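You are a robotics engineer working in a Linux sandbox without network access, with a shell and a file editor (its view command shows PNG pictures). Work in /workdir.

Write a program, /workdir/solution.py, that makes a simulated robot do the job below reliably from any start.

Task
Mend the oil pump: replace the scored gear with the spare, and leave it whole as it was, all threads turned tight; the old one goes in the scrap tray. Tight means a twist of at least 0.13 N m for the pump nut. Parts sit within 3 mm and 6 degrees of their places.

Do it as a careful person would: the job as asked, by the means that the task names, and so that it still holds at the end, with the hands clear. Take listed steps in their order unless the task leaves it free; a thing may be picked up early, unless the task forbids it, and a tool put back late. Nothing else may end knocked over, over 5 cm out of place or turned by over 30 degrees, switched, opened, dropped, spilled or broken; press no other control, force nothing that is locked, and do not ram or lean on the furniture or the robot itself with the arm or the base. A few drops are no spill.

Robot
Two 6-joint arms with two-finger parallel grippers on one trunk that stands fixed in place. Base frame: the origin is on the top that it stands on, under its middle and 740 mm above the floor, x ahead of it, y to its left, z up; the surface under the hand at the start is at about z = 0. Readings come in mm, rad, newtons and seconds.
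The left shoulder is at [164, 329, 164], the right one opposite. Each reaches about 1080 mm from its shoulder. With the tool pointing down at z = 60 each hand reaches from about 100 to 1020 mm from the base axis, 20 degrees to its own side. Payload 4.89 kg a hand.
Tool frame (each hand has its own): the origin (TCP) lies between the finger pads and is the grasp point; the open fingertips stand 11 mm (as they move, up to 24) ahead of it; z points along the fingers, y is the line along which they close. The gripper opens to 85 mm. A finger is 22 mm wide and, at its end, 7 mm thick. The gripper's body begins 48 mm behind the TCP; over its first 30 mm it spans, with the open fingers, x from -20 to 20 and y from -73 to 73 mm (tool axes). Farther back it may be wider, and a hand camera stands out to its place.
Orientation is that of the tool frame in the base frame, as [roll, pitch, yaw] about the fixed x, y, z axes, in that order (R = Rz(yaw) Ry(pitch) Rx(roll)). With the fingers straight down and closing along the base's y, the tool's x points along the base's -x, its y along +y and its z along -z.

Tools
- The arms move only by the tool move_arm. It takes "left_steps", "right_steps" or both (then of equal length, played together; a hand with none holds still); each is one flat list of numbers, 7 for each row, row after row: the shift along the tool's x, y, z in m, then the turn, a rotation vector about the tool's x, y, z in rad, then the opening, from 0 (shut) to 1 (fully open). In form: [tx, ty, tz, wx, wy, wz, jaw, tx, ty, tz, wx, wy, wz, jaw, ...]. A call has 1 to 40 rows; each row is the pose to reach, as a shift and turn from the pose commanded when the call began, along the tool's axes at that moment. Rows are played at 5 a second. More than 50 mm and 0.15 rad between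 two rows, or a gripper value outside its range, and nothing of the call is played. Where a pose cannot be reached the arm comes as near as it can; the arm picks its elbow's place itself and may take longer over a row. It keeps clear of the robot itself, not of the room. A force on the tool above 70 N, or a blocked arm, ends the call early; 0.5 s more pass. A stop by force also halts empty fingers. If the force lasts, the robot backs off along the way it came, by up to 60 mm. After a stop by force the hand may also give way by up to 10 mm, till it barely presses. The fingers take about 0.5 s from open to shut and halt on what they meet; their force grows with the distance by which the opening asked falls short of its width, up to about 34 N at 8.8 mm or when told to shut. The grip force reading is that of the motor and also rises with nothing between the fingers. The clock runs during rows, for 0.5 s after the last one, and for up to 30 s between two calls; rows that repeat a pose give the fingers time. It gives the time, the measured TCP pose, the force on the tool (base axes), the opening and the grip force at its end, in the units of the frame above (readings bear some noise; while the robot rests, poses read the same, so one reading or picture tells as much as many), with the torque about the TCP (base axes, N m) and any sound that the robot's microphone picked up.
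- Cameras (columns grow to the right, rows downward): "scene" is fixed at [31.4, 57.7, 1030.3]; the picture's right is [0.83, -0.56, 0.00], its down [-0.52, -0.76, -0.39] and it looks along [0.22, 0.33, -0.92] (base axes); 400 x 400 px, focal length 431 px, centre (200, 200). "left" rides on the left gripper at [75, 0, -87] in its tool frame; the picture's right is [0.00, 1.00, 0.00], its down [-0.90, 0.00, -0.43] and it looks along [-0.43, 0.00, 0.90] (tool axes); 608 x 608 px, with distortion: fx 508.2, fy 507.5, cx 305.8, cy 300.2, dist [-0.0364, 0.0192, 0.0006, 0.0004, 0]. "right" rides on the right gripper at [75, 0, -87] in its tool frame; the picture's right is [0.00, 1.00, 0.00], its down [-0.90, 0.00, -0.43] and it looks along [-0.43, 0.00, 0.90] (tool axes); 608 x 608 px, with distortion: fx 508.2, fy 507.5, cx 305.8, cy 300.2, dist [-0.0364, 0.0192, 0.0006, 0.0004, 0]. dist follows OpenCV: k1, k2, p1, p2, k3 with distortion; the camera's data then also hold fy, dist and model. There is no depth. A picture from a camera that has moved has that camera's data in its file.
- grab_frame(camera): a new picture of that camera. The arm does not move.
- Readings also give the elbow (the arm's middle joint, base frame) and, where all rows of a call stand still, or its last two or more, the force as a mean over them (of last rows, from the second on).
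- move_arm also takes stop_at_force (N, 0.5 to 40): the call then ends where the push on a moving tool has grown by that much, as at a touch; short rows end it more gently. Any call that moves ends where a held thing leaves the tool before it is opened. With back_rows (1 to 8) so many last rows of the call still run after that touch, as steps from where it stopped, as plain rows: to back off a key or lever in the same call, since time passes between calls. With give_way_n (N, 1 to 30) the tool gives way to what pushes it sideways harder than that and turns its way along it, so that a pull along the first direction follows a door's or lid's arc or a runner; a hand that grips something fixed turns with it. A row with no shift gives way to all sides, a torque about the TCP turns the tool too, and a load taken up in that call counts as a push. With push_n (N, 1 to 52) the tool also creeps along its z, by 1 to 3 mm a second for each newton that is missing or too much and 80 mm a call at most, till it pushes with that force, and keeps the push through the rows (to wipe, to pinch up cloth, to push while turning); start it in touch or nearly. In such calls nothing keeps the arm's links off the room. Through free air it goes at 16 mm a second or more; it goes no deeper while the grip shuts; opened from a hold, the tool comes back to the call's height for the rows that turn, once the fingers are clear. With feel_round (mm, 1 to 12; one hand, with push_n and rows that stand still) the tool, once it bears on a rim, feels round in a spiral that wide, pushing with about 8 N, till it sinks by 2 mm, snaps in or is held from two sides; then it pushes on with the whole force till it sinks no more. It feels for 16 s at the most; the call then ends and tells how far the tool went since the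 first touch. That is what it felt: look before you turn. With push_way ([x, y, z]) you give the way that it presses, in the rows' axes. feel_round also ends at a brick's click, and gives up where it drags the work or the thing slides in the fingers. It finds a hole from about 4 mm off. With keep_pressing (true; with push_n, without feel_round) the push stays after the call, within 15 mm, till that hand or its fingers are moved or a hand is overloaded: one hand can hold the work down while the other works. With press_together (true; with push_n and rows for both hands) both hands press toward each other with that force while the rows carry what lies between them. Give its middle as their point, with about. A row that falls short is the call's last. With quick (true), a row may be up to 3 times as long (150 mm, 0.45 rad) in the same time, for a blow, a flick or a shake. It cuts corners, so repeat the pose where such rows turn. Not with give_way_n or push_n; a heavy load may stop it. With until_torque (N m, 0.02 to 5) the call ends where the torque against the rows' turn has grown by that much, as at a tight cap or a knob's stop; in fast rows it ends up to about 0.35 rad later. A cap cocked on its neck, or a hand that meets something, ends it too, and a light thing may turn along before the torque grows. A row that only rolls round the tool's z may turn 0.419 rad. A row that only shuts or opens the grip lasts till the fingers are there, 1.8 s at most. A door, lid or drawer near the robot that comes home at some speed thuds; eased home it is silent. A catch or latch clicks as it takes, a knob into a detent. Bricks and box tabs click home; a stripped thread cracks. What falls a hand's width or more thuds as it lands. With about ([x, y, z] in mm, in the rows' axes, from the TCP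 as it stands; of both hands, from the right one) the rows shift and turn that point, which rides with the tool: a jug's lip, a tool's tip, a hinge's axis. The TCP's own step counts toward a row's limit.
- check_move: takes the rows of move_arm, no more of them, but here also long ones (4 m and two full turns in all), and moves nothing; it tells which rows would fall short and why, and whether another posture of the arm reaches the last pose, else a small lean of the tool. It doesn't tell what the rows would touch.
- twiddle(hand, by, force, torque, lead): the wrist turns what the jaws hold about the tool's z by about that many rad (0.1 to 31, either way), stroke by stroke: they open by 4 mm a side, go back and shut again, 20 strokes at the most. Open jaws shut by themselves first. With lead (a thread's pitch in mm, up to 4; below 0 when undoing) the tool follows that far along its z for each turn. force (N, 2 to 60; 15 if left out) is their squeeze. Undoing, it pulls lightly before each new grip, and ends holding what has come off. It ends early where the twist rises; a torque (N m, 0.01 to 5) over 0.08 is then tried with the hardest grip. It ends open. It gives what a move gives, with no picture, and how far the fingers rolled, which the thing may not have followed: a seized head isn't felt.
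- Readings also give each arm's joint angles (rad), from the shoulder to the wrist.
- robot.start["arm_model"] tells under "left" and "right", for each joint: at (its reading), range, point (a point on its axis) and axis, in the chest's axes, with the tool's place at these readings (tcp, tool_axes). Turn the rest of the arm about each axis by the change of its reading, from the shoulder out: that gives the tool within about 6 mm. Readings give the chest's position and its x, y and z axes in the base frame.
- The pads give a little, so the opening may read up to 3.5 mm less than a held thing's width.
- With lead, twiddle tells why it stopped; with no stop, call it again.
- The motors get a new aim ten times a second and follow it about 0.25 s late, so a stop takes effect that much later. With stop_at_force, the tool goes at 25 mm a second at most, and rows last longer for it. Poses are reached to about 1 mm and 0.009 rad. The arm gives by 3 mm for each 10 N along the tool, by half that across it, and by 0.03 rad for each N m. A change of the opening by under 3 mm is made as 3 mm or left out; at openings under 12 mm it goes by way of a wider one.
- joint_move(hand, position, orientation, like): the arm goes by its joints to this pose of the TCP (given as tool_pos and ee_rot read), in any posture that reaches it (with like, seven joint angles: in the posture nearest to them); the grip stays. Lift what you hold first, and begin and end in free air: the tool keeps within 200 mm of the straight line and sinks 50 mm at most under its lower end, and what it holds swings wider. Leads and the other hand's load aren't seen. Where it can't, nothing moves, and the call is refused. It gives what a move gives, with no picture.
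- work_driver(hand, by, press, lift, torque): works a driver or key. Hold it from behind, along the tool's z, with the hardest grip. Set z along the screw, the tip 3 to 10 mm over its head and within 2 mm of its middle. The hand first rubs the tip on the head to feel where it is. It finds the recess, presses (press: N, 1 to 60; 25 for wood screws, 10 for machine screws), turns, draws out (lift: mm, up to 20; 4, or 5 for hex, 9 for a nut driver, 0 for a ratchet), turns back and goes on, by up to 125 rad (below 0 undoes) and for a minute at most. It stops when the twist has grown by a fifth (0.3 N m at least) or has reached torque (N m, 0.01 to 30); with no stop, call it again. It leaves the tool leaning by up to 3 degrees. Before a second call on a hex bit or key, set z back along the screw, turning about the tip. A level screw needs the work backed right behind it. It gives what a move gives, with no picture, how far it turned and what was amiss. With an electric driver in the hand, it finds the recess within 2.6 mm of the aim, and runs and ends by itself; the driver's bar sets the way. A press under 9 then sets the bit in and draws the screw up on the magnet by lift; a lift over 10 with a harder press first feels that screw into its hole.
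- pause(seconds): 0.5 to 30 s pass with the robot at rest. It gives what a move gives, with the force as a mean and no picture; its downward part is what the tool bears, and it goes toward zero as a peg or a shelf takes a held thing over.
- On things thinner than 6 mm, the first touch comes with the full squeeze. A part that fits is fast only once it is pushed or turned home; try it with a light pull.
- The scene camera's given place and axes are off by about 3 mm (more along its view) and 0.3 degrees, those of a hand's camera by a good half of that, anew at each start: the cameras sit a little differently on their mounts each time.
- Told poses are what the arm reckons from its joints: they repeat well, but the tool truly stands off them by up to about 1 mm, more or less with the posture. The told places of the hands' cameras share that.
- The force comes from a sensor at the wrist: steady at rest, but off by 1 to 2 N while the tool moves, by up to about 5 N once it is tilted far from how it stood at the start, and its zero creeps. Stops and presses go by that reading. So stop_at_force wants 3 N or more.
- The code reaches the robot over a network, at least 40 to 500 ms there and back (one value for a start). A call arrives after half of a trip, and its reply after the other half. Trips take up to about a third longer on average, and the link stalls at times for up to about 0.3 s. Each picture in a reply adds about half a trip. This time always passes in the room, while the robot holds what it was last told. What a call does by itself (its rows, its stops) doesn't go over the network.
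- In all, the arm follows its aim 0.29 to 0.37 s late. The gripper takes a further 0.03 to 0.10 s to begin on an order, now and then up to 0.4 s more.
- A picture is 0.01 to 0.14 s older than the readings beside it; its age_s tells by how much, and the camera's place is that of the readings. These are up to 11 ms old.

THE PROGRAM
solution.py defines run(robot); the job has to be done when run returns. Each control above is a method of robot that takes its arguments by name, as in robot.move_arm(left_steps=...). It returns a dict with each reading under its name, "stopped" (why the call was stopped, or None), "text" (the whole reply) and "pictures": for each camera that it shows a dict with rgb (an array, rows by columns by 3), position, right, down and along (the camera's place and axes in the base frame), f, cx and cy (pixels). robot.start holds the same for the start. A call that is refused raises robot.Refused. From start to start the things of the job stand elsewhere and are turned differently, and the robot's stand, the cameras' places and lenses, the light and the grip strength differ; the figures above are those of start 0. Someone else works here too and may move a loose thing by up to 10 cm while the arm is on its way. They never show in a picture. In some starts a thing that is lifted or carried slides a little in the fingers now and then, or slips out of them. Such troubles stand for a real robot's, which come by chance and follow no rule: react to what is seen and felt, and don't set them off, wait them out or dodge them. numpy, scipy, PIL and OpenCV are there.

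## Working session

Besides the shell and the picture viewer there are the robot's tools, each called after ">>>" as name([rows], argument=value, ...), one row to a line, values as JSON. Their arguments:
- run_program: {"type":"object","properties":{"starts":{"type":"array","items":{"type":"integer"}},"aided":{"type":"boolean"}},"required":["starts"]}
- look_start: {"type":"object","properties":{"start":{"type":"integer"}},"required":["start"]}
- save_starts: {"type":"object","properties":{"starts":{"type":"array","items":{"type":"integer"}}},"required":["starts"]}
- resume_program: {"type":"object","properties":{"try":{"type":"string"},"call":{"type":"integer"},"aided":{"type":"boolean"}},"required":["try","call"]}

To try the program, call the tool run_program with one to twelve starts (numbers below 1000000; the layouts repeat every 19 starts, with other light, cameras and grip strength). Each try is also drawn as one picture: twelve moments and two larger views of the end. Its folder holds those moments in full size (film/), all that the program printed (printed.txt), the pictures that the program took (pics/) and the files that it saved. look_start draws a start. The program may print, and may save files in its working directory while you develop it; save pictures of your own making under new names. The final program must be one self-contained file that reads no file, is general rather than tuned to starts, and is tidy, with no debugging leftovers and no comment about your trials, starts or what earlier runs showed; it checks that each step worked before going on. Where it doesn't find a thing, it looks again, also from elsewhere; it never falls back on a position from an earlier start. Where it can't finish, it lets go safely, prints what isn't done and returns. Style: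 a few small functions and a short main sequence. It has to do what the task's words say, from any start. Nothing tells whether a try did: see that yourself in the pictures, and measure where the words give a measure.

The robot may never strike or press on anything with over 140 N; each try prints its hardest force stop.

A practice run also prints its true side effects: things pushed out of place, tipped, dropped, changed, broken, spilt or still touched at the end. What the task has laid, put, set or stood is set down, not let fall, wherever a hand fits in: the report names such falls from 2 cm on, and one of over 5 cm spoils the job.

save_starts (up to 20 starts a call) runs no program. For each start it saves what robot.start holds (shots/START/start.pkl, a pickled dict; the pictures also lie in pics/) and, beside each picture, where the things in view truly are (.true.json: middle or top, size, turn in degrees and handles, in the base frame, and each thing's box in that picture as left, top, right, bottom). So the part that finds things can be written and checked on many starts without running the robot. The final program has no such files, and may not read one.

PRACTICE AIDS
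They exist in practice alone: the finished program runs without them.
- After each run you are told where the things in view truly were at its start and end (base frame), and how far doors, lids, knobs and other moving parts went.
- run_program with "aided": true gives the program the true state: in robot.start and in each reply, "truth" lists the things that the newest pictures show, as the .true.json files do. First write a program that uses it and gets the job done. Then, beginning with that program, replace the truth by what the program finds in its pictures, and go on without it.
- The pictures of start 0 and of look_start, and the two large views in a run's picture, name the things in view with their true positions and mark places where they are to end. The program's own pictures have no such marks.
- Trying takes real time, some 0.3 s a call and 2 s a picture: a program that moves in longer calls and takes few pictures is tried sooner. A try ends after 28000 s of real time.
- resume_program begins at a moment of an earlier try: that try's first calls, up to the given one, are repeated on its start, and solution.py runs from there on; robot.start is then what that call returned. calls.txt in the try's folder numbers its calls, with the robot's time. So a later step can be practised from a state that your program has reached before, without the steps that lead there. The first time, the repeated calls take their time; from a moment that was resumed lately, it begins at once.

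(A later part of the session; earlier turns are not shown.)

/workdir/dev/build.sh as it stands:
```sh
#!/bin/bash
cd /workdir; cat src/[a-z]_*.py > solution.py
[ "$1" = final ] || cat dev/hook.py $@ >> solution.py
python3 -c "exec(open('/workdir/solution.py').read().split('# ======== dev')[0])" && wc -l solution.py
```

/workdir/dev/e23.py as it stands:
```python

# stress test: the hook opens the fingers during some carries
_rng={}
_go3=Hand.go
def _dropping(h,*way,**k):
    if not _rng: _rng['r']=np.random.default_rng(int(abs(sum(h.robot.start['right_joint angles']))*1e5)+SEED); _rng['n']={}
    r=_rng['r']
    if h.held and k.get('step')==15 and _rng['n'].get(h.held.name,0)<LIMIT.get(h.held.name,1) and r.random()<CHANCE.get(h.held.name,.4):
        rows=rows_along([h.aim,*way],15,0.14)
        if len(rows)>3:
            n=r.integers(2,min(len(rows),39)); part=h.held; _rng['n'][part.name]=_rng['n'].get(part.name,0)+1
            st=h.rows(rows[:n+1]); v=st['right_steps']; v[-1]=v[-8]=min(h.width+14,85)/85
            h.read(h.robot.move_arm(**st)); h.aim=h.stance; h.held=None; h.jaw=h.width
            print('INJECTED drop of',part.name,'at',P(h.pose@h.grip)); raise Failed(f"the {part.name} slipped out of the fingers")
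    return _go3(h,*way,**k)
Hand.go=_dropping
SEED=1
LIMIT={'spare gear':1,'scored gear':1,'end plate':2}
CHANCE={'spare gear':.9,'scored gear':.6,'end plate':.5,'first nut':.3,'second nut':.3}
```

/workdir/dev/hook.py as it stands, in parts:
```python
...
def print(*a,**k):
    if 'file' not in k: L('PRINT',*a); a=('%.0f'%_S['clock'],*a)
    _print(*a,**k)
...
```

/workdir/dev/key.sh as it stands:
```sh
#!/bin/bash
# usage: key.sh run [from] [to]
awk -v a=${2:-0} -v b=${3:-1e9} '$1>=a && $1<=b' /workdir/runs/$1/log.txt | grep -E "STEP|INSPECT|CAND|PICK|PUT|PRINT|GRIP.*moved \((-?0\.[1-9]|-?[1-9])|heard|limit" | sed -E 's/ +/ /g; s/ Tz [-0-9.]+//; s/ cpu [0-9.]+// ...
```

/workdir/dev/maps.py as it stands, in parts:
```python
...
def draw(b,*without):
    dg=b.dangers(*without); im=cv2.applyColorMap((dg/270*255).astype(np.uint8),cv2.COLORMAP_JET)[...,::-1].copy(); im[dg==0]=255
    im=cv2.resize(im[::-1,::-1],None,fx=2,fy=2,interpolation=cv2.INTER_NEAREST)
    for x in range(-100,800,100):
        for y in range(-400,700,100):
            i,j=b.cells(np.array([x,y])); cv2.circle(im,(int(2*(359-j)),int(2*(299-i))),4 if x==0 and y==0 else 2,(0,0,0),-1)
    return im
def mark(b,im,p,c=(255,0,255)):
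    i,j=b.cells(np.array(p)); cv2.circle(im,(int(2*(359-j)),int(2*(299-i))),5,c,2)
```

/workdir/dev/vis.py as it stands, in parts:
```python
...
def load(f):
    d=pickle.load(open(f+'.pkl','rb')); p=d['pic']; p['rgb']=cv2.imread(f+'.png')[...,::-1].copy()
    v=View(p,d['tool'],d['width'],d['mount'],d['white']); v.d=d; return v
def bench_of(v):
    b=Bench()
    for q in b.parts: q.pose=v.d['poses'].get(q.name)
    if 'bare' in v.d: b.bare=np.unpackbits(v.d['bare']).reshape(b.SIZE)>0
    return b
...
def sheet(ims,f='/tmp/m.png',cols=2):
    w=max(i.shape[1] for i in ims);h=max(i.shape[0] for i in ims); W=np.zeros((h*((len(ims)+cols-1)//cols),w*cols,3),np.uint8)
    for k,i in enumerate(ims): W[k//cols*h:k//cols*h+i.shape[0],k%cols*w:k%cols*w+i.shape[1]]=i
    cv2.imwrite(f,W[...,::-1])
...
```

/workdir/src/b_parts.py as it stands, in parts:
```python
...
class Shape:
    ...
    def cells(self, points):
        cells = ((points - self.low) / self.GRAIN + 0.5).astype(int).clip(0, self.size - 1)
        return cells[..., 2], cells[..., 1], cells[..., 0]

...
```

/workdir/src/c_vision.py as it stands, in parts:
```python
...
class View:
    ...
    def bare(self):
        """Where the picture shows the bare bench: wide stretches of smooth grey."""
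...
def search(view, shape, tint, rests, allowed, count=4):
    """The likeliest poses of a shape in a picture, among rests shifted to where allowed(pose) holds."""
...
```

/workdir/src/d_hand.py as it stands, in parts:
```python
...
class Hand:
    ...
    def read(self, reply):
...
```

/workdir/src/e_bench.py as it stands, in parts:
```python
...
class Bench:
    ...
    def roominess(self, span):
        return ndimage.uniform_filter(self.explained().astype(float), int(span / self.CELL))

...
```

>>> resume_program(try="023_start18", call=291, aided=true)

```text
start 18: the program ran to its end; ended at 1629 s after 369 calls; force stops 0; side effects: gop worn was dropped, not set down; picture: runs/033_start18/film.png
truly, at the start (base frame, mm): pump end plate middle [350.0, 55.0, 81.0], turned -90.0 degrees; pump nut middle [350.0, 115.0, 90.0], turned -90.0 degrees; pump nut middle [350.0, -5.0, 90.0], turned -90.0 degrees; scrap tray top [374.0, 226.0, 4.0], turned -161.0 degrees; leaflet middle [601.0, 216.0, 133.0], turned -98.0 degrees; leaflet middle [589.0, -375.0, 133.0], turned -90.0 degrees
truly, at the end (base frame, mm): drive gear middle [350.0, 71.0, 52.0], turned -92.0 degrees; spare middle [180.0, 319.0, 29.0], turned 167.0 degrees; pump end plate middle [198.0, 6.0, 11.0], turned -90.0 degrees; pump nut middle [246.0, 114.0, 8.0], turned 179.0 degrees; pump nut middle [283.0, -89.0, 8.0], turned -30.0 degrees; scored gear middle [552.0, -80.0, 22.0], turned -119.0 degrees; scrap tray top [374.0, 226.0, 4.0], turned -161.0 degrees; outlet holder middle [255.0, -190.0, 40.0], turned -90.0 degrees; outlet holder middle [255.0, -265.0, 40.0], turned -90.0 degrees; gear block middle [260.0, 255.0, 12.0], turned -90.0 degrees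; scrap tray middle [374.0, 226.0, 13.0], turned -161.0 degrees
807 Trouble: the scored gear is nowhere to be seen
927 Trouble: the scored gear is nowhere to be seen
1037 Trouble: the scored gear is nowhere to be seen
1152 Trouble: the scored gear is nowhere to be seen
1268 Trouble: the scored gear is nowhere to be seen
1384 Trouble: the scored gear is nowhere to be seen
1498 Trouble: the scored gear is nowhere to be seen
1613 Trouble: the scored gear is nowhere to be seen
1628 scrap False
```

```bash
cd /workdir; ls runs | tail -3; diff -rq src /tmp/new; dev/key.sh 033_start18 0 930 | grep -E "CAND|INSPECT scored" | cut -c1-150; cat > /tmp/a.py <<'E'
exec(open('/workdir/dev/maps.py').read())
d='/workdir/runs/033_start18/'; looks=[]; groups=[]
for l in open(d+'log.txt'):
    m=re.search(r'look (v\d+)',l)
    if m: looks.append(m.group(1))
    if 'CAND' in l: groups.append(looks[-3:])
g=groups[2]; vs=[load(d+n) for n in g]; b=bench_of(load(d+'v%03d'%(int(g[-1][1:])+1)))
ims=[]
for v in vs[:1]:
    im=np.clip(v.image*1.2,0,255).astype(np.uint8); m=v.bare(); im[m,1]=np.minimum(im[m,1].astype(int)+60,255); ims.append(im)
im=draw(b); mark(b,im,(552,-80)); ims.append(im); print(b.roominess(119)[b.cells(np.array([552,-80]))])
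sheet(ims)
E
OMP_NUM_THREADS=1 python3 /tmp/a.py
```

```text
032_start5
032_start9
033_start18
 475.1 #10 INSPECT scored gear False (351.5 38.9 30.3|-108.1 0.0) T drive gear (350 71 52) yaw -92.0 tilt 0 d=(1.5 -32.1 7.3)
 515.3 #20 CAND scored gear (316.4 79.6 87.7|15.0 90.0) (261.2 249.9 -0.0|18.0 0.0) (300.4 78.4 87.7|90.0 90.0)
 533.9 #25 INSPECT scored gear False None
 567.7 #30 INSPECT scored gear False None
 595.0 #35 INSPECT scored gear False None
 635.5 #45 CAND scored gear (377.7 220.4 18.7|15.0 90.0) (358.5 41.5 73.7|87.6 51.6) (356.3 -31.3 87.7|-120.0 90.0)
 652.6 #50 INSPECT scored gear False None
 683.0 #55 INSPECT scored gear False None
 716.6 #60 INSPECT scored gear False None
 754.7 #70 CAND scored gear (368.1 20.3 69.0|12.0 0.0) (379.5 128.8 87.7|15.0 90.0)
 773.5 #75 INSPECT scored gear False None
 807.0 #80 INSPECT scored gear False None
 842.9 #91 INSPECT scored gear False (351.5 38.9 30.3|-108.1 0.0) T drive gear (350 71 52) yaw -92.0 tilt 0 d=(1.5 -32.1 7.3)
 882.5 #101 CAND scored gear
 905.0 #111 CAND scored gear
 926.8 #121 CAND scored gear
0.39513477975016464
```

View /tmp/m.png

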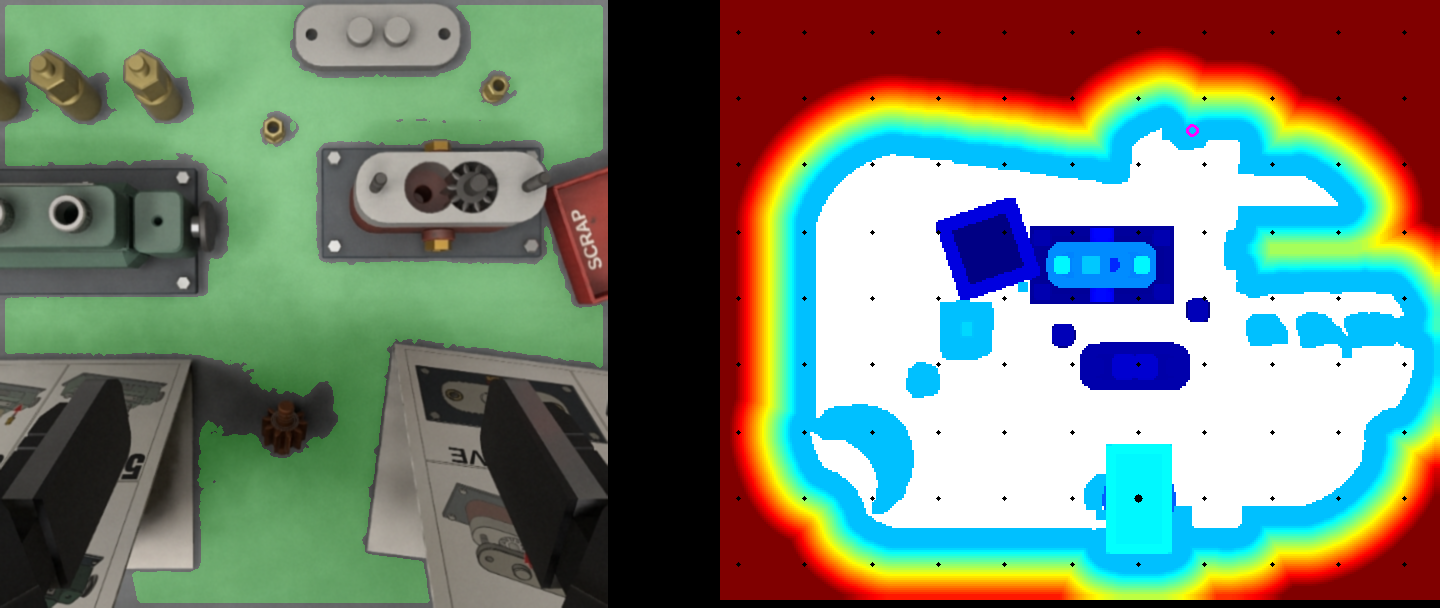

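```bash
cd /workdir; sed -i 's/^SEED=1/SEED=2/' dev/e23.py; dev/build.sh dev/e23.py; awk 'length>120' src/*.py | wc -l
```

```text
1481 solution.py
0
```

>>> run_program(starts=[1,2,3,5,6,7,8,11,14,15,17,19], aided=true)

```text
start 1: the program ran to its end; ended at 1310 s after 659 calls; force stops 0; side effects: none; picture: runs/034_start1/film.png
truly, at the start (base frame, mm): spare middle [245.0, 124.0, 29.0], turned 112.0 degrees; pump end plate middle [350.0, 55.0, 81.0], turned -90.0 degrees; scrap tray top [390.0, 315.0, 4.0], turned -90.0 degrees; leaflet middle [603.0, 126.0, 133.0], turned -85.0 degrees; scrap tray middle [390.0, 315.0, 13.0], turned -90.0 degrees; leaflet middle [589.0, -375.0, 133.0], turned -90.0 degrees; starter motor middle [949.0, -111.0, 182.0], turned -100.0 degrees; outlet holder middle [255.0, -190.0, 40.0], turned -90.0 degrees
truly, at the end (base frame, mm): pump end plate middle [350.0, 55.0, 81.0], turned -90.0 degrees; pump nut middle [350.0, 115.0, 90.0], turned -159.0 degrees; pump nut middle [350.0, -5.0, 90.0], turned 49.0 degrees; scored gear middle [383.0, 304.0, 33.0], turned -80.0 degrees; scrap tray top [390.0, 315.0, 4.0], turned -90.0 degrees; outlet holder middle [255.0, -190.0, 40.0], turned -90.0 degrees; leaflet middle [603.0, 126.0, 133.0], turned -85.0 degrees; gear block middle [260.0, 256.0, 12.0], turned -90.0 degrees; outlet holder middle [255.0, -265.0, 40.0], turned -90.0 degrees; scrap tray middle [390.0, 315.0, 13.0], turned -90.0 degrees
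167 INJECTED drop of first nut at (356.7 132.1 115.5|-23.1 0.6)
167 Trouble: the first nut slipped out of the fingers
330 INJECTED drop of second nut at (306.8 -51.5 87.3|-87.8 0.7)
330 Trouble: the second nut slipped out of the fingers
388 INJECTED drop of end plate at (229.9 47.1 107.6|-89.9 0.2)
388 Trouble: the end plate slipped out of the fingers
733 INJECTED drop of spare gear at (336.1 180.2 91.9|-175.2 89.9)
733 Trouble: the spare gear slipped out of the fingers
778 Trouble: the spare gear is no longer where it was
925 INJECTED drop of end plate at (177.4 147.3 63.8|89.8 0.1)
925 Trouble: the end plate slipped out of the fingers
985 Trouble: the first nut slipped out of the fingers
1310 The pump is mended.

start 2: the program ran to its end; ended at 1364 s after 640 calls; force stops 0; side effects: gop worn was dropped, not set down; picture: runs/034_start2/film.png
truly, at the start (base frame, mm): spare middle [120.0, 152.0, 29.0], turned 74.0 degrees; pump end plate middle [350.0, 55.0, 81.0], turned -90.0 degrees; pump nut middle [350.0, 115.0, 90.0], turned -90.0 degrees; pump nut middle [350.0, -5.0, 90.0], turned -90.0 degrees; scrap tray top [397.0, 212.0, 4.0], turned -95.0 degrees; leaflet middle [616.0, 116.0, 133.0], turned -82.0 degrees; leaflet middle [589.0, -375.0, 133.0], turned -90.0 degrees; shop rag middle [958.0, 379.0, 154.0], its own corners [[955.0, 274.0, 143.0], [944.0, 377.0, 141.0], [985.0, 495.0, 141.0], [922.0, 369.0, 141.0]], 42% lying open; starter motor middle [949.0, -111.0, 182.0], turned -100.0 degrees
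truly, at the end (base frame, mm): pump end plate middle [350.0, 56.0, 81.0], turned -90.0 degrees; pump nut middle [350.0, 115.0, 90.0], turned -131.0 degrees; pump nut middle [350.0, -5.0, 90.0], turned 16.0 degrees; scored gear middle [457.0, 243.0, 23.0], turned -32.0 degrees; scrap tray top [434.0, 244.0, 4.0], turned -78.0 degrees; outlet holder middle [255.0, -190.0, 40.0], turned -90.0 degrees; leaflet middle [616.0, 116.0, 133.0], turned -82.0 degrees; gear block middle [260.0, 255.0, 12.0], turned -90.0 degrees; scrap tray middle [434.0, 244.0, 13.0], turned -78.0 degrees; outlet holder middle [255.0, -265.0, 40.0], turned -90.0 degrees
328 INJECTED drop of second nut at (327.0 -1.3 115.6|-40.2 0.4)
328 Trouble: the second nut slipped out of the fingers
393 INJECTED drop of end plate at (317.3 35.9 115.6|-89.8 0.1)
393 Trouble: the end plate slipped out of the fingers
477 INJECTED drop of end plate at (234.9 55.4 132.5|117.6 166.2)
477 Trouble: the end plate slipped out of the fingers
545 Trouble: the fingers met something on their way to the end plate
609 INJECTED drop of scored gear at (379.6 156.2 99.5|-116.7 0.3)
609 Trouble: the scored gear slipped out of the fingers
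768 INJECTED drop of spare gear at (349.7 39.4 89.0|35.9 0.2)
768 Trouble: the spare gear slipped out of the fingers
977 Trouble: the end plate has shifted in the fingers
1054 INJECTED drop of first nut at (265.9 139.7 61.7|-139.1 0.4)
1054 Trouble: the first nut slipped out of the fingers
1364 The pump is mended.

start 3: the program ran to its end; ended at 1216 s after 668 calls; force stops 0; side effects: none; picture: runs/034_start3/film.png
truly, at the start (base frame, mm): spare middle [365.0, 206.0, 29.0], turned 144.0 degrees; pump end plate middle [350.0, 55.0, 81.0], turned -90.0 degrees; pump nut middle [350.0, 115.0, 90.0], turned -90.0 degrees; pump nut middle [350.0, -5.0, 90.0], turned -90.0 degrees; scrap tray top [390.0, 315.0, 4.0], turned -90.0 degrees; scrap tray middle [390.0, 315.0, 13.0], turned -90.0 degrees; leaflet middle [574.0, 135.0, 133.0], turned -86.0 degrees; outlet holder middle [255.0, -190.0, 40.0], turned -90.0 degrees; gear block middle [260.0, 255.0, 12.0], turned -90.0 degrees; outlet holder middle [255.0, -265.0, 40.0], turned -90.0 degrees
truly, at the end (base frame, mm): pump end plate middle [350.0, 55.0, 81.0], turned -91.0 degrees; pump nut middle [350.0, -5.0, 90.0], turned -103.0 degrees; pump nut middle [350.0, 115.0, 90.0], turned -102.0 degrees; scored gear middle [385.0, 301.0, 33.0], turned -80.0 degrees; scrap tray top [390.0, 315.0, 4.0], turned -90.0 degrees; leaflet middle [583.0, 136.0, 133.0], turned -85.0 degrees; gear block middle [260.0, 255.0, 12.0], turned -90.0 degrees; scrap tray middle [390.0, 315.0, 13.0], turned -90.0 degrees
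350 INJECTED drop of end plate at (294.2 54.9 115.7|-90.0 0.1)
350 Trouble: the end plate slipped out of the fingers
508 INJECTED drop of spare gear at (351.4 51.4 107.9|33.4 0.2)
508 Trouble: the spare gear slipped out of the fingers
756 INJECTED drop of first nut at (350.7 114.8 115.0|179.9 0.2)
756 Trouble: the first nut slipped out of the fingers
786 Trouble: the first nut is no longer where it was
799 Trouble: the first nut is no longer where it was
812 Trouble: the first nut is no longer where it was
823 Trouble: the first nut is no longer where it was
836 Trouble: the first nut is no longer where it was
1216 The pump is mended.

start 5: the program ran to its end; ended at 1430 s after 654 calls; force stops 0; side effects: none; picture: runs/034_start5/film.png
truly, at the start (base frame, mm): spare middle [353.0, 226.0, 29.0], turned 123.0 degrees; pump end plate middle [250.0, 105.0, 81.0], turned -90.0 degrees; pump nut middle [250.0, 165.0, 90.0], turned -90.0 degrees; pump nut middle [250.0, 45.0, 90.0], turned -90.0 degrees; leaflet middle [525.0, 211.0, 133.0], turned -97.0 degrees; scrap tray middle [290.0, 365.0, 13.0], turned -90.0 degrees; shop rag middle [858.0, 429.0, 154.0], its own corners [[855.0, 324.0, 143.0], [844.0, 427.0, 141.0], [885.0, 545.0, 141.0], [822.0, 419.0, 141.0]], 42% lying open; outlet holder middle [155.0, -140.0, 40.0], turned -90.0 degrees
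truly, at the end (base frame, mm): pump end plate middle [250.0, 106.0, 81.0], turned -90.0 degrees; pump nut middle [250.0, 165.0, 90.0], turned -160.0 degrees; pump nut middle [250.0, 45.0, 90.0], turned -158.0 degrees; scored gear middle [285.0, 351.0, 33.0], turned -43.0 degrees; scrap tray top [290.0, 365.0, 4.0], turned -90.0 degrees; gear block middle [160.0, 305.0, 12.0], turned -90.0 degrees; scrap tray middle [290.0, 365.0, 13.0], turned -90.0 degrees; leaflet middle [526.0, 211.0, 133.0], turned -97.0 degrees; outlet holder middle [155.0, -140.0, 40.0], turned -90.0 degrees
347 INJECTED drop of end plate at (116.8 143.6 64.2|90.1 0.4)
347 Trouble: the end plate slipped out of the fingers
442 Trouble: the end plate is no longer where it was
502 INJECTED drop of scored gear at (275.1 289.9 71.9|73.1 0.3)
502 Trouble: the scored gear slipped out of the fingers
751 INJECTED drop of spare gear at (248.5 89.2 102.1|36.4 0.5)
751 Trouble: the spare gear slipped out of the fingers
1430 The pump is mended.

start 6: the program ran to its end; ended at 1605 s after 696 calls; force stops 0; side effects: none; picture: runs/034_start6/film.png
truly, at the start (base frame, mm): spare middle [268.0, 39.0, 29.0], turned 157.0 degrees; pump end plate middle [350.0, 55.0, 81.0], turned -90.0 degrees; pump nut middle [350.0, 115.0, 90.0], turned -90.0 degrees; pump nut middle [350.0, -5.0, 90.0], turned -90.0 degrees; scrap tray top [390.0, 315.0, 4.0], turned -90.0 degrees; leaflet middle [606.0, 158.0, 133.0], turned -96.0 degrees; scrap tray middle [390.0, 315.0, 13.0], turned -90.0 degrees; starter motor middle [949.0, -111.0, 182.0], turned -100.0 degrees; leaflet middle [589.0, -375.0, 133.0], turned -90.0 degrees
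truly, at the end (base frame, mm): pump end plate middle [350.0, 56.0, 81.0], turned -90.0 degrees; pump nut middle [350.0, 115.0, 90.0], turned -133.0 degrees; pump nut middle [350.0, -5.0, 90.0], turned 109.0 degrees; scored gear middle [382.0, 300.0, 33.0], turned -79.0 degrees; scrap tray top [390.0, 315.0, 4.0], turned -90.0 degrees; gear block middle [260.0, 255.0, 12.0], turned -90.0 degrees; leaflet middle [606.0, 158.0, 133.0], turned -96.0 degrees; scrap tray middle [390.0, 315.0, 13.0], turned -90.0 degrees; outlet holder middle [255.0, -190.0, 40.0], turned -90.0 degrees
206 INJECTED drop of first nut at (329.9 -23.6 115.4|137.6 1.0)
206 Trouble: the first nut slipped out of the fingers
539 INJECTED drop of end plate at (305.9 63.6 116.0|89.9 0.1)
539 Trouble: the end plate slipped out of the fingers
894 INJECTED drop of spare gear at (138.4 -102.7 17.3|-138.3 1.3)
894 Trouble: the spare gear slipped out of the fingers
1053 INJECTED drop of end plate at (257.2 31.4 75.4|-75.4 0.2)
1053 Trouble: the end plate slipped out of the fingers
1179 Trouble: the end plate does not stand up
1604 The pump is mended.

start 7: the program ran to its end; ended at 1448 s after 661 calls; force stops 0; side effects: none; picture: runs/034_start7/film.png
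truly, at the start (base frame, mm): spare middle [415.0, 153.0, 29.0], turned -76.0 degrees; pump end plate middle [350.0, 55.0, 81.0], turned -90.0 degrees; pump nut middle [350.0, 115.0, 90.0], turned -90.0 degrees; pump nut middle [350.0, -5.0, 90.0], turned -90.0 degrees; scrap tray top [390.0, 315.0, 4.0], turned -90.0 degrees; leaflet middle [606.0, 144.0, 133.0], turned -80.0 degrees; scrap tray middle [390.0, 315.0, 13.0], turned -90.0 degrees; leaflet middle [589.0, -375.0, 133.0], turned -90.0 degrees; starter motor middle [949.0, -111.0, 182.0], turned -100.0 degrees; gear block middle [260.0, 255.0, 12.0], turned -90.0 degrees
truly, at the end (base frame, mm): pump end plate middle [350.0, 55.0, 81.0], turned -90.0 degrees; pump nut middle [350.0, 115.0, 90.0], turned -68.0 degrees; pump nut middle [350.0, -5.0, 90.0], turned 19.0 degrees; scored gear middle [383.0, 302.0, 33.0], turned -79.0 degrees; scrap tray top [390.0, 315.0, 4.0], turned -90.0 degrees; outlet holder middle [255.0, -190.0, 40.0], turned -90.0 degrees; leaflet middle [606.0, 144.0, 133.0], turned -80.0 degrees; outlet holder middle [255.0, -265.0, 40.0], turned -90.0 degrees; gear block middle [260.0, 255.0, 12.0], turned -90.0 degrees; scrap tray middle [390.0, 315.0, 13.0], turned -90.0 degrees
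350 Trouble: the second nut slipped out of the fingers
409 INJECTED drop of second nut at (282.6 -75.3 24.5|-3.3 54.0)
409 Trouble: the second nut slipped out of the fingers
484 Trouble: the second nut slipped out of the fingers
795 INJECTED drop of spare gear at (377.5 87.8 102.8|54.5 0.3)
795 Trouble: the spare gear slipped out of the fingers
906 Trouble: the spare gear slipped out of the fingers
1447 The pump is mended.

start 8: the program ran to its end; ended at 1206 s after 639 calls; force stops 0; side effects: none; picture: runs/034_start8/film.png
truly, at the start (base frame, mm): spare middle [179.0, 200.0, 29.0], turned -160.0 degrees; pump end plate middle [350.0, 55.0, 81.0], turned -90.0 degrees; pump nut middle [350.0, 115.0, 90.0], turned -90.0 degrees; pump nut middle [350.0, -5.0, 90.0], turned -90.0 degrees; scrap tray top [390.0, 315.0, 4.0], turned -90.0 degrees; leaflet middle [606.0, 109.0, 133.0], turned -99.0 degrees; scrap tray middle [390.0, 315.0, 13.0], turned -90.0 degrees; leaflet middle [589.0, -375.0, 133.0], turned -90.0 degrees; starter motor middle [950.0, -110.0, 182.0], turned -100.0 degrees; outlet holder middle [255.0, -190.0, 40.0], turned -90.0 degrees; gear block middle [260.0, 255.0, 12.0], turned -90.0 degrees; outlet holder middle [255.0, -265.0, 40.0], turned -90.0 degrees
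truly, at the end (base frame, mm): pump end plate middle [350.0, 55.0, 81.0], turned -90.0 degrees; pump nut middle [350.0, 115.0, 90.0], turned -131.0 degrees; pump nut middle [350.0, -5.0, 90.0], turned -38.0 degrees; scored gear middle [384.0, 301.0, 33.0], turned 64.0 degrees; scrap tray top [390.0, 315.0, 4.0], turned -90.0 degrees; gear block middle [260.0, 255.0, 12.0], turned -90.0 degrees; leaflet middle [607.0, 109.0, 133.0], turned -99.0 degrees; scrap tray middle [390.0, 315.0, 13.0], turned -90.0 degrees; outlet holder middle [255.0, -190.0, 40.0], turned -90.0 degrees
168 INJECTED drop of first nut at (290.4 -5.2 95.8|88.5 0.4)
168 Trouble: the first nut slipped out of the fingers
411 INJECTED drop of end plate at (252.3 104.8 62.2|90.0 0.2)
411 Trouble: the end plate slipped out of the fingers
513 INJECTED drop of scored gear at (355.0 77.6 115.5|71.2 0.2)
513 Trouble: the scored gear slipped out of the fingers
814 INJECTED drop of spare gear at (227.9 154.5 45.8|35.0 0.0)
814 Trouble: the spare gear slipped out of the fingers
1206 The pump is mended.

start 11: the program ran to its end; ended at 1941 s after 952 calls; force stops 0; side effects: none; picture: runs/034_start11/film.png
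truly, at the start (base frame, mm): spare middle [82.0, 223.0, 29.0], turned 34.0 degrees; pump end plate middle [300.0, 55.0, 81.0], turned -90.0 degrees; pump nut middle [300.0, 115.0, 90.0], turned -90.0 degrees; pump nut middle [300.0, -5.0, 90.0], turned -90.0 degrees; scrap tray top [340.0, 315.0, 4.0], turned -90.0 degrees; shop rag middle [908.0, 379.0, 154.0], its own corners [[905.0, 274.0, 143.0], [894.0, 377.0, 141.0], [935.0, 495.0, 141.0], [872.0, 369.0, 141.0]], 42% lying open; leaflet middle [577.0, 148.0, 133.0], turned -83.0 degrees; outlet holder middle [205.0, -190.0, 40.0], turned -90.0 degrees; scrap tray middle [340.0, 315.0, 13.0], turned -90.0 degrees
truly, at the end (base frame, mm): pump end plate middle [300.0, 55.0, 81.0], turned 90.0 degrees; pump nut middle [300.0, 115.0, 90.0], turned -133.0 degrees; pump nut middle [300.0, -5.0, 90.0], turned 104.0 degrees; scored gear middle [335.0, 301.0, 33.0], turned -77.0 degrees; scrap tray top [340.0, 315.0, 4.0], turned -90.0 degrees; outlet holder middle [205.0, -190.0, 40.0], turned -90.0 degrees; outlet holder middle [205.0, -265.0, 40.0], turned -90.0 degrees; leaflet middle [577.0, 148.0, 133.0], turned -83.0 degrees; gear block middle [210.0, 255.0, 12.0], turned -90.0 degrees; scrap tray middle [340.0, 315.0, 13.0], turned -90.0 degrees
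385 INJECTED drop of end plate at (185.4 113.8 37.4|-89.9 0.1)
385 Trouble: the end plate slipped out of the fingers
559 Trouble: the fingers missed the spare gear
708 INJECTED drop of spare gear at (145.6 116.0 99.1|21.9 0.3)
708 Trouble: the spare gear slipped out of the fingers
912 Trouble: the spare gear does not stand up
1042 Trouble: the spare gear does not stand up
1176 Trouble: the arm does not reach there
1537 INJECTED drop of end plate at (191.4 107.0 110.2|90.2 0.2)
1537 Trouble: the end plate slipped out of the fingers
1941 The pump is mended.

start 14: the program ran to its end; ended at 1036 s after 543 calls; force stops 0; side effects: none; picture: runs/034_start14/film.png
truly, at the start (base frame, mm): spare middle [128.0, 153.0, 29.0], turned -25.0 degrees; pump end plate middle [350.0, 55.0, 81.0], turned -90.0 degrees; pump nut middle [350.0, 115.0, 90.0], turned -90.0 degrees; pump nut middle [350.0, -5.0, 90.0], turned -90.0 degrees; scrap tray top [390.0, 315.0, 4.0], turned -90.0 degrees; leaflet middle [621.0, 123.0, 133.0], turned -82.0 degrees; scrap tray middle [390.0, 315.0, 13.0], turned -90.0 degrees; leaflet middle [589.0, -375.0, 133.0], turned -90.0 degrees; gear block middle [260.0, 255.0, 12.0], turned -90.0 degrees; outlet holder middle [255.0, -190.0, 40.0], turned -90.0 degrees
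truly, at the end (base frame, mm): pump end plate middle [350.0, 55.0, 81.0], turned -90.0 degrees; pump nut middle [350.0, 115.0, 90.0], turned -129.0 degrees; pump nut middle [350.0, -5.0, 90.0], turned -134.0 degrees; scored gear middle [382.0, 301.0, 33.0], turned -79.0 degrees; scrap tray top [390.0, 315.0, 4.0], turned -90.0 degrees; outlet holder middle [255.0, -190.0, 40.0], turned -90.0 degrees; leaflet middle [621.0, 123.0, 133.0], turned -82.0 degrees; outlet holder middle [255.0, -265.0, 40.0], turned -90.0 degrees; gear block middle [260.0, 255.0, 12.0], turned -90.0 degrees; scrap tray middle [390.0, 315.0, 13.0], turned -90.0 degrees
357 INJECTED drop of end plate at (246.5 35.7 81.0|-90.1 0.2)
357 Trouble: the end plate slipped out of the fingers
458 INJECTED drop of end plate at (125.6 41.6 32.6|-89.7 0.4)
458 Trouble: the end plate slipped out of the fingers
618 INJECTED drop of spare gear at (176.4 128.6 36.1|16.2 0.1)
618 Trouble: the spare gear slipped out of the fingers
1036 The pump is mended.

start 15: the program ran to its end; ended at 943 s after 431 calls; force stops 1, the hardest at 505 N; side effects: pressed on the robot itself with the arm or base; pressed on pumps with the arm or base; picture: runs/034_start15/film.png
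truly, at the start (base frame, mm): spare middle [337.0, 253.0, 29.0], turned 134.0 degrees; pump end plate middle [300.0, 105.0, 81.0], turned -90.0 degrees; pump nut middle [300.0, 165.0, 90.0], turned -90.0 degrees; pump nut middle [300.0, 45.0, 90.0], turned -90.0 degrees; scrap tray top [340.0, 365.0, 4.0], turned -90.0 degrees; leaflet middle [531.0, 214.0, 133.0], turned -86.0 degrees; scrap tray middle [340.0, 365.0, 13.0], turned -90.0 degrees; gear block middle [210.0, 305.0, 12.0], turned -90.0 degrees
truly, at the end (base frame, mm): spare middle [300.0, 274.0, 19.0], turned 55.0 degrees; pump end plate middle [45.0, 319.0, 11.0], turned -7.0 degrees; pump nut middle [193.0, 102.0, 9.0], turned 77.0 degrees; scored gear middle [321.0, 344.0, 23.0], turned 6.0 degrees; scrap tray top [340.0, 355.0, 4.0], turned -88.0 degrees; leaflet middle [531.0, 214.0, 133.0], turned -86.0 degrees; scrap tray middle [340.0, 355.0, 13.0], turned -88.0 degrees; gear block middle [222.0, 333.0, 12.0], turned -90.0 degrees
366 INJECTED drop of end plate at (240.1 108.6 115.3|56.3 0.2)
366 Trouble: the end plate slipped out of the fingers
450 INJECTED drop of end plate at (126.4 156.2 95.1|162.6 139.5)
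450 Trouble: the end plate slipped out of the fingers
627 INJECTED drop of scored gear at (332.6 338.3 63.0|70.0 0.3)
627 Trouble: the scored gear slipped out of the fingers
780 INJECTED drop of spare gear at (328.0 215.2 96.4|36.7 0.3)
780 Trouble: the spare gear slipped out of the fingers
916 Trouble: the arm was stopped in row 1 (right hand): the force on the tool passed its limit at 505 N (the readings are from after the stop); the commanded pose is now the measured one
929 Trouble: the arm was stopped in row 1 (right hand): the arm was blocked (hand on the other arm); the commanded pose is now the measured one
932 Trouble: the arm was stopped in row 2 (left hand): the arm was blocked (upper arm on the other arm); the commanded pose is now the measured one
934 Trouble: the arm was stopped in row 2 (left hand): the arm was blocked (upper arm on the other arm); the commanded pose is now the measured one
936 Trouble: the arm was stopped in row 2 (left hand): the arm was blocked (arm near the other arm); the commanded pose is now the measured one
939 Trouble: the arm was stopped in row 2 (left hand): the arm was blocked (upper arm on the other arm); the commanded pose is now the measured one
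941 Trouble: the arm was stopped in row 2 (left hand): the arm was blocked (upper arm on the other arm); the commanded pose is now the measured one
943 Not done: fit the spare gear; put the end plate back; tighten the first nut; tighten the second nut

start 17: the program ran to its end; ended at 1527 s after 680 calls; force stops 0; side effects: none; picture: runs/034_start17/film.png
truly, at the start (base frame, mm): spare middle [447.0, 34.0, 29.0], turned -21.0 degrees; pump end plate middle [350.0, 55.0, 81.0], turned -90.0 degrees; pump nut middle [350.0, 115.0, 90.0], turned -90.0 degrees; pump nut middle [350.0, -5.0, 90.0], turned -90.0 degrees; scrap tray top [373.0, 248.0, 4.0], turned -4.0 degrees; leaflet middle [589.0, -375.0, 133.0], turned -90.0 degrees; shop rag middle [958.0, 379.0, 154.0], its own corners [[955.0, 274.0, 143.0], [944.0, 377.0, 141.0], [985.0, 495.0, 141.0], [922.0, 369.0, 141.0]], 42% lying open; leaflet middle [617.0, 125.0, 133.0], turned -83.0 degrees; water pump middle [957.0, 159.0, 179.0], turned -70.0 degrees; starter motor middle [949.0, -111.0, 182.0], turned -100.0 degrees; scrap tray middle [373.0, 248.0, 13.0], turned -4.0 degrees; alternator middle [922.0, -375.0, 197.0], turned 110.0 degrees; outlet holder middle [255.0, -190.0, 40.0], turned -90.0 degrees; outlet holder middle [255.0, -265.0, 40.0], turned -90.0 degrees
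truly, at the end (base frame, mm): pump end plate middle [350.0, 55.0, 81.0], turned -90.0 degrees; pump nut middle [350.0, 115.0, 90.0], turned -13.0 degrees; pump nut middle [350.0, -5.0, 90.0], turned -131.0 degrees; scored gear middle [368.0, 234.0, 33.0], turned -16.0 degrees; scrap tray top [373.0, 248.0, 4.0], turned -4.0 degrees; scrap tray middle [373.0, 248.0, 13.0], turned -4.0 degrees; gear block middle [260.0, 255.0, 12.0], turned -90.0 degrees; leaflet middle [621.0, 126.0, 133.0], turned -82.0 degrees; outlet holder middle [255.0, -190.0, 40.0], turned -90.0 degrees
185 INJECTED drop of first nut at (285.3 -14.0 88.8|82.4 1.0)
185 Trouble: the first nut slipped out of the fingers
410 INJECTED drop of second nut at (299.9 120.6 100.9|90.8 0.9)
410 Trouble: the second nut slipped out of the fingers
588 INJECTED drop of scored gear at (356.7 105.9 116.1|69.4 0.3)
588 Trouble: the scored gear slipped out of the fingers
792 INJECTED drop of spare gear at (382.8 36.5 87.8|53.0 0.2)
792 Trouble: the spare gear slipped out of the fingers
1527 The pump is mended.

start 19: the program ran to its end; ended at 1566 s after 596 calls; force stops 0; side effects: gop worn was dropped, not set down; picture: runs/034_start19/film.png
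truly, at the start (base frame, mm): pump end plate middle [300.0, 105.0, 81.0], turned -90.0 degrees; pump nut middle [300.0, 165.0, 90.0], turned -90.0 degrees; pump nut middle [300.0, 45.0, 90.0], turned -90.0 degrees; scrap tray top [340.0, 365.0, 4.0], turned -90.0 degrees; leaflet middle [571.0, 224.0, 133.0], turned -86.0 degrees; scrap tray middle [340.0, 365.0, 13.0], turned -90.0 degrees; outlet holder middle [205.0, -140.0, 40.0], turned -90.0 degrees; gear block middle [210.0, 305.0, 12.0], turned -90.0 degrees
truly, at the end (base frame, mm): drive gear middle [300.0, 121.0, 52.0], turned -90.0 degrees; spare middle [92.0, 253.0, 29.0], turned 96.0 degrees; pump end plate middle [147.0, 111.0, 11.0], turned -91.0 degrees; pump nut middle [197.0, 150.0, 8.0], turned -180.0 degrees; pump nut middle [197.0, 18.0, 8.0], turned -150.0 degrees; scored gear middle [542.0, -38.0, 19.0], turned -29.0 degrees; scrap tray top [340.0, 365.0, 4.0], turned -90.0 degrees; outlet holder middle [205.0, -140.0, 40.0], turned -90.0 degrees; outlet holder middle [205.0, -215.0, 40.0], turned -90.0 degrees; outlet holder middle [205.0, -290.0, 40.0], turned -90.0 degrees
343 INJECTED drop of end plate at (128.0 113.1 23.0|89.8 0.2)
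343 Trouble: the end plate slipped out of the fingers
443 INJECTED drop of scored gear at (307.8 143.4 116.1|71.4 0.2)
443 Trouble: the scored gear slipped out of the fingers
773 Trouble: the scored gear is nowhere to be seen
900 Trouble: the scored gear is nowhere to be seen
1042 Trouble: the scored gear is nowhere to be seen
1149 Trouble: the scored gear is nowhere to be seen
1295 Trouble: the scored gear is nowhere to be seen
1407 Trouble: the scored gear is nowhere to be seen
1550 Trouble: the scored gear is nowhere to be seen
1566 Not done: put the scored gear in the scrap tray; fit the spare gear; put the end plate back; tighten the first nut; tighten the second nut
```

```bash
cd /workdir; dev/key.sh 034_start15 360 945 | cut -c1-150; grep -E "^ *(8[7-9][0-9]|9[0-4][0-9])\.[0-9] #" runs/034_start15/log.txt | grep -vE "settle|look v" | sed -E 's/ +/ /g' | cut -c1-330
```

```text
 361.2 #198 PICK end plate (300.3 105.8 70.7|90.0 0.0) T pump end plate (300 105 81) yaw -90.0 tilt 0 d=(0.3 0.8 0.5) w 56.2
 366.2 #201 PRINT INJECTED drop of end plate at (240.1 108.6 115.3|56.3 0.2)
 366.2 #201 PRINT Trouble: the end plate slipped out of the fingers
 378.0 #211 INSPECT end plate False (300.3 105.8 70.7|90.0 0.0) T scored gear (300 89 59) yaw -72.0 tilt 0 d=(0.3 16.8 22.5)
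 410.2 #221 CAND end plate (163.3 100.0 0.0|-29.0 0.0) (297.6 107.1 69.0|87.1 0.0) (300.5 152.2 69.0|-87.1 0.0)
 426.1 #226 INSPECT end plate True (164.6 101.4 20.9|152.5 180.0) T pump end plate (164 101 11) yaw -28.0 tilt 180 d=(0.6 0.4 -1.0)
 444.0 #235 PICK end plate (164.8 101.3 20.9|152.5 180.0) T pump end plate (164 101 11) yaw -28.0 tilt 180 d=(0.8 0.3 -1.0) w 56.2
 449.5 #238 PRINT INJECTED drop of end plate at (126.4 156.2 95.1|162.6 139.5)
 449.5 #238 PRINT Trouble: the end plate slipped out of the fingers
 464.4 #248 INSPECT end plate False (164.8 101.3 20.9|152.5 180.0)
 493.6 #258 CAND end plate (121.1 145.1 -0.0|-23.2 0.0) (298.6 107.9 69.0|87.1 0.0) (300.8 152.8 69.0|87.1 0.0)
 510.4 #263 INSPECT end plate True (123.1 146.5 20.9|158.1 180.0)
 525.0 #269 PICK end plate (122.6 146.7 20.9|158.1 180.0) w 56.2
 542.8 #275 PUT (36.3 245.4 71.1|-179.9 73.5) short -1.1
 558.9 #283 INSPECT end plate True (85.6 247.2 0.0|-179.8 0.0) T pump end plate (85 246 11) yaw 0.0 tilt 0 d=(0.6 1.2 -0.2)
 571.3 #290 PICK end plate (85.6 247.2 0.0|-179.6 0.0) T pump end plate (85 246 11) yaw 0.0 tilt 0 d=(0.6 1.2 -0.2) w 56.2
 574.1 #292 STEP tell_gears
 577.8 #294 STEP scrap
 590.9 #304 CAND scrap tray (338.6 367.0 -0.0|0.0 0.0)
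 600.5 #309 INSPECT scrap tray True (338.8 365.3 0.0|-0.1 0.0) T scrap tray (340 365 13) yaw -90.0 tilt 0 d=(-1.2 0.3 0.0)
 606.8 #314 INSPECT scored gear True (299.9 88.8 30.4|72.0 0.0) T scored gear (300 89 59) yaw -72.0 tilt 0 d=(-0.1 -0.2 0.4)
 617.2 #320 PICK scored gear (300.5 89.0 30.4|72.0 0.0) T scored gear (300 89 59) yaw -72.0 tilt 0 d=(0.5 0.0 0.4) w 13.7
 626.6 #323 PRINT INJECTED drop of scored gear at (332.6 338.3 63.0|70.0 0.3)
 626.6 #323 PRINT Trouble: the scored gear slipped out of the fingers
 632.3 #329 INSPECT scrap tray True (340.4 354.0 0.0|2.4 0.0) T scrap tray (340 353 13) yaw -87.0 tilt 0 d=(0.4 1.0 0.0)
 638.7 #334 INSPECT scored gear False (300.5 89.0 30.4|72.0 0.0) T drive gear (300 122 52) yaw -90.0 tilt 0 d=(0.5 -33.0 7.4)
 681.0 #344 CAND scored gear (322.2 307.8 4.7|117.6 51.6) (211.2 315.3 18.7|-0.0 90.0) (199.0 303.5 4.7|117.6 51.6)
 706.8 #349 INSPECT scored gear True (326.1 306.6 7.5|124.8 51.7) T scored gear (323 328 26) yaw -54.0 tilt 54 d=(0.1 1.2 -0.5)
 706.8 #349 STEP fit_spare
 753.6 #361 CAND spare gear (337.2 252.9 -0.0|24.0 0.0) (333.1 28.9 0.0|12.0 0.0) (262.2 177.5 -0.0|12.0 0.0)
 765.0 #366 INSPECT spare gear True (336.9 253.0 0.0|26.2 0.0) T spare (337 253 29) yaw 134.0 tilt 0 d=(-0.1 -0.0 0.0)
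 774.6 #372 PICK spare gear (336.8 253.0 -0.0|26.1 0.0) T spare (337 253 29) yaw 134.0 tilt 0 d=(-0.2 0.0 0.0) w 14.0
 780.1 #376 PRINT INJECTED drop of spare gear at (328.0 215.2 96.4|36.7 0.3)
 780.1 #376 PRINT Trouble: the spare gear slipped out of the fingers
 789.3 #384 INSPECT spare gear True (304.9 289.3 22.7|29.1 93.4) T spare (316 263 20) yaw -160.0 tilt 90 d=(0.8 -0.1 1.0)
 830.5 #390 PICK spare gear (305.4 288.4 22.7|27.3 93.4) T spare (316 263 20) yaw -160.0 tilt 90 d=(0.5 -1.3 1.0) w 37.4
 844.9 #395 PUT (269.4 228.5 22.3|105.0 88.6) short 3.3
 854.7 #402 INSPECT spare gear True (276.1 288.0 18.8|-1.7 90.0) T spare (275 258 19) yaw -2.0 tilt 90 d=(0.2 1.0 -0.3)
 896.6 #408 PICK spare gear (276.4 288.6 18.8|-1.6 90.0) T spare (275 258 19) yaw -2.0 tilt 90 d=(0.5 1.6 -0.3) w 14.0
 910.7 #413 PUT (210.1 221.7 -1.2|-1.1 1.1) short -1.3
 916.2 #417 move 25 (248.9 295.6 83.3) y2.75 w 49.9 F (185.3 -168.0 17.0) st 1 the force on the tool passed its limit at 505 N (the readings are from 
 916.2 #417 PRINT Trouble: the arm was st 1 the force on the tool passed its limit at 505 N (the readings are from after the stop)
 928.7 #419 PRINT Trouble: the arm was st 1 the arm was blocked (hand on the other arm)
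 932.0 #421 PRINT Trouble: the arm was st 2 (left hand): the arm was blocked (upper arm on the other arm)
 934.2 #423 PRINT Trouble: the arm was st 2 (left hand): the arm was blocked (upper arm on the other arm)
 936.4 #425 PRINT Trouble: the arm was st 2 (left hand): the arm was blocked (arm near the other arm)
 938.6 #427 PRINT Trouble: the arm was st 2 (left hand): the arm was blocked (upper arm on the other arm)
 940.8 #429 PRINT Trouble: the arm was st 2 (left hand): the arm was blocked (upper arm on the other arm)
 943.0 #431 PRINT Not done: fit the spare gear; put the end plate back; tighten the first nut; tighten the second nut
 890.1 #404 move 17 (252.5 198.5 81.3) y1.62 w 31.2 F (1.2 2.0 0.8) Tz -0.06 
 891.7 #406 move 1 (256.7 203.4 72.0) y1.63 w 31.2 F (1.1 1.7 0.7) Tz -0.04 
 895.2 #407 move 13 {'stop_at_force': 7} (270.3 222.4 33.0) y1.63 w 31.2 F (1.5 1.7 1.2) Tz -0.03 
 896.6 #408 move 2 (270.1 222.4 33.0) y1.63 w 14.0 F (1.1 1.6 1.3) Tz -0.01 
 896.6 #408 PICK spare gear (276.4 288.6 18.8|-1.6 90.0) T spare (275 258 19) yaw -2.0 tilt 90 d=(0.5 1.6 -0.3) w 14.0
 896.6 #409 choose 132 (195.78 222.29 66.72 3.12 1.10 0.00) w 14.0 cost 0.8 cpu 0.1
 899.2 #410 move 6 {'stop_at_force': 20} (270.5 222.7 60.0) y1.63 w 14.0 F (1.4 2.2 -1.7) Tz -0.07 
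 906.5 #411 move 32 (195.9 221.9 82.0) y3.20 w 14.0 F (6.4 2.5 0.2) Tz -0.41 
 908.0 #412 move 3 {'stop_at_force': 7} (196.2 222.0 71.0) y3.20 w 14.0 F (6.3 2.3 0.6) Tz -0.4 
 910.7 #413 move 11 {'stop_at_force': 4} (196.5 222.1 65.4) y3.20 w 14.0 F (6.3 1.8 2.5) Tz -0.35 stopped in row 9 (right hand): the force on the tool changed by as much as was asked; the commanded pose now l
 910.7 #413 PUT (210.1 221.7 -1.2|-1.1 1.1) short -1.3
 912.2 #414 move 2 (196.5 222.1 65.4) y3.20 w 31.2 F (5.9 1.7 2.3) Tz -0.32 
 913.5 #415 move 2 (196.5 221.9 115.1) y3.20 w 31.2 F (6.1 2.4 1.6) Tz -0.43 
 913.5 #416 choose 33 (210.68 221.74 120.00 1.03 -0.00 0.00) w 85.0 cost 0.0 cpu 0.1
 916.2 #417 move 25 (248.9 295.6 83.3) y2.75 w 49.9 F (185.3 -168.0 17.0) Tz 53.42 stopped in row 1 (right hand): the force on the tool passed its limit at 505 N (the readings are from after th the right wrist leant on something, up to 674 N hardest press of base, trunk or arm so far: 646 N stops so far: 1, the hardest at 505 N
 916.2 #417 PRINT Trouble: the arm was stopped in row 1 (right hand): the force on the tool passed its limit at 505 N (the readings are from after the stop); the commanded pose is now the measured one
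 922.7 #418 move 3 (320.6 308.3 149.9) y3.77 w 67.5 F (65.8 6.6 15.0) Tz 2.25 stopped in row 1 (left hand): the arm was blocked (upper arm on the other arm); the commanded pose is now the the right forearm leant on something, up to 924 N hardest press of base, trunk or arm so far: 923 N stops so far: 2, the hardest at 505 N
 928.7 #419 move 24 (433.8 397.8 243.6) y2.58 w 75.3 F (93.0 97.8 22.5) Tz -9.63 stopped in row 1 (right hand): the arm was blocked (hand on the other arm); the commanded pose is now the meas right hand out of reach, approached as far as the arm can: row 1 (row 1: the arm would meet the robot's body; short by 17.0 mm and 0.0 rad
 928.7 #419 PRINT Trouble: the arm was stopped in row 1 (right hand): the arm was blocked (hand on the other arm); the commanded pose is now the measured one
 930.9 #420 move 1 (458.6 383.3 263.0) y2.16 w 84.2 F (15.5 12.4 -0.4) Tz -1.77 stopped in row 1 (right hand): the arm was blocked (hand on the other arm); the commanded pose is now the meas the right upper arm leant on something, up to 585 N hardest press of base, trunk or arm so far: 923 N stops so far: 4, the hardest at 505 N
 932.0 #421 move 16 (458.8 383.6 261.9) y2.14 w 84.6 F (9.3 5.6 1.3) Tz -1.03 stopped in row 2 (left hand): the arm was blocked (upper arm on the other arm); the commanded pose is now the the left upper arm leant on something, up to 29 N hardest press of base, trunk or arm so far: 923 N stops so far: 5, the hardest at 505 N
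 932.0 #421 PRINT Trouble: the arm was stopped in row 2 (left hand): the arm was blocked (upper arm on the other arm); the commanded pose is now the measured one
 933.1 #422 move 1 (458.7 383.7 262.2) y2.14 w 84.6 F (9.3 6.4 1.2) Tz -1.14 the left upper arm leant on something, up to 5 N hardest press of base, trunk or arm so far: 923 N stops so far: 5, the hardest at 505 N
 934.2 #423 move 16 (458.9 383.7 261.9) y2.14 w 85.0 F (8.6 3.4 2.0) Tz -0.81 stopped in row 2 (left hand): the arm was blocked (upper arm on the other arm); the commanded pose is now the hardest press of base, trunk or arm so far: 923 N stops so far: 6, the hardest at 505 N
 934.2 #423 PRINT Trouble: the arm was stopped in row 2 (left hand): the arm was blocked (upper arm on the other arm); the commanded pose is now the measured one
 935.3 #424 move 1 (458.9 383.7 261.8) y2.14 w 85.0 F (9.1 3.9 1.9) Tz -0.89 hardest press of base, trunk or arm so far: 923 N stops so far: 6, the hardest at 505 N
 936.4 #425 move 16 (458.9 383.7 261.9) y2.14 w 85.0 F (8.9 4.1 2.4) Tz -0.91 stopped in row 2 (left hand): the arm was blocked (arm near the other arm); the commanded pose is now the meas hardest press of base, trunk or arm so far: 923 N stops so far: 7, the hardest at 505 N
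 936.4 #425 PRINT Trouble: the arm was stopped in row 2 (left hand): the arm was blocked (arm near the other arm); the commanded pose is now the measured one
 937.5 #426 move 1 (458.9 383.7 261.8) y2.14 w 85.0 F (8.8 4.2 1.5) Tz -0.91 hardest press of base, trunk or arm so far: 923 N stops so far: 7, the hardest at 505 N
 938.6 #427 move 16 (458.9 383.7 261.8) y2.14 w 85.0 F (9.1 3.7 2.7) Tz -0.87 stopped in row 2 (left hand): the arm was blocked (upper arm on the other arm); the commanded pose is now the hardest press of base, trunk or arm so far: 923 N stops so far: 8, the hardest at 505 N
 938.6 #427 PRINT Trouble: the arm was stopped in row 2 (left hand): the arm was blocked (upper arm on the other arm); the commanded pose is now the measured one
 939.7 #428 move 1 (459.0 383.8 261.7) y2.14 w 85.0 F (8.8 3.9 2.1) Tz -0.87 hardest press of base, trunk or arm so far: 923 N stops so far: 8, the hardest at 505 N
 940.8 #429 move 16 (459.0 383.8 261.7) y2.14 w 85.0 F (8.8 3.6 2.1) Tz -0.85 stopped in row 2 (left hand): the arm was blocked (upper arm on the other arm); the commanded pose is now the hardest press of base, trunk or arm so far: 923 N stops so far: 9, the hardest at 505 N
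 940.8 #429 PRINT Trouble: the arm was stopped in row 2 (left hand): the arm was blocked (upper arm on the other arm); the commanded pose is now the measured one
 941.9 #430 move 1 (459.0 383.8 261.7) y2.14 w 85.0 F (9.0 3.8 2.4) Tz -0.89 hardest press of base, trunk or arm so far: 923 N stops so far: 9, the hardest at 505 N
 943.0 #431 move 2 (459.0 383.8 261.7) y2.14 w 85.0 F (8.5 3.9 2.1) Tz -0.87 right hand out of reach, approached as far as the arm can: row 1 (row 1: joint 5 at its end (1 is at the shoulder); short by 29.0 mm and 0.0 rad) hardest press of base, trunk or arm so far: 923 N stops so far: 9, the hardest at 505 N
 943.0 #431 PRINT Not done: fit the spare gear; put the end plate back; tighten the first nut; tighten the second nut
```

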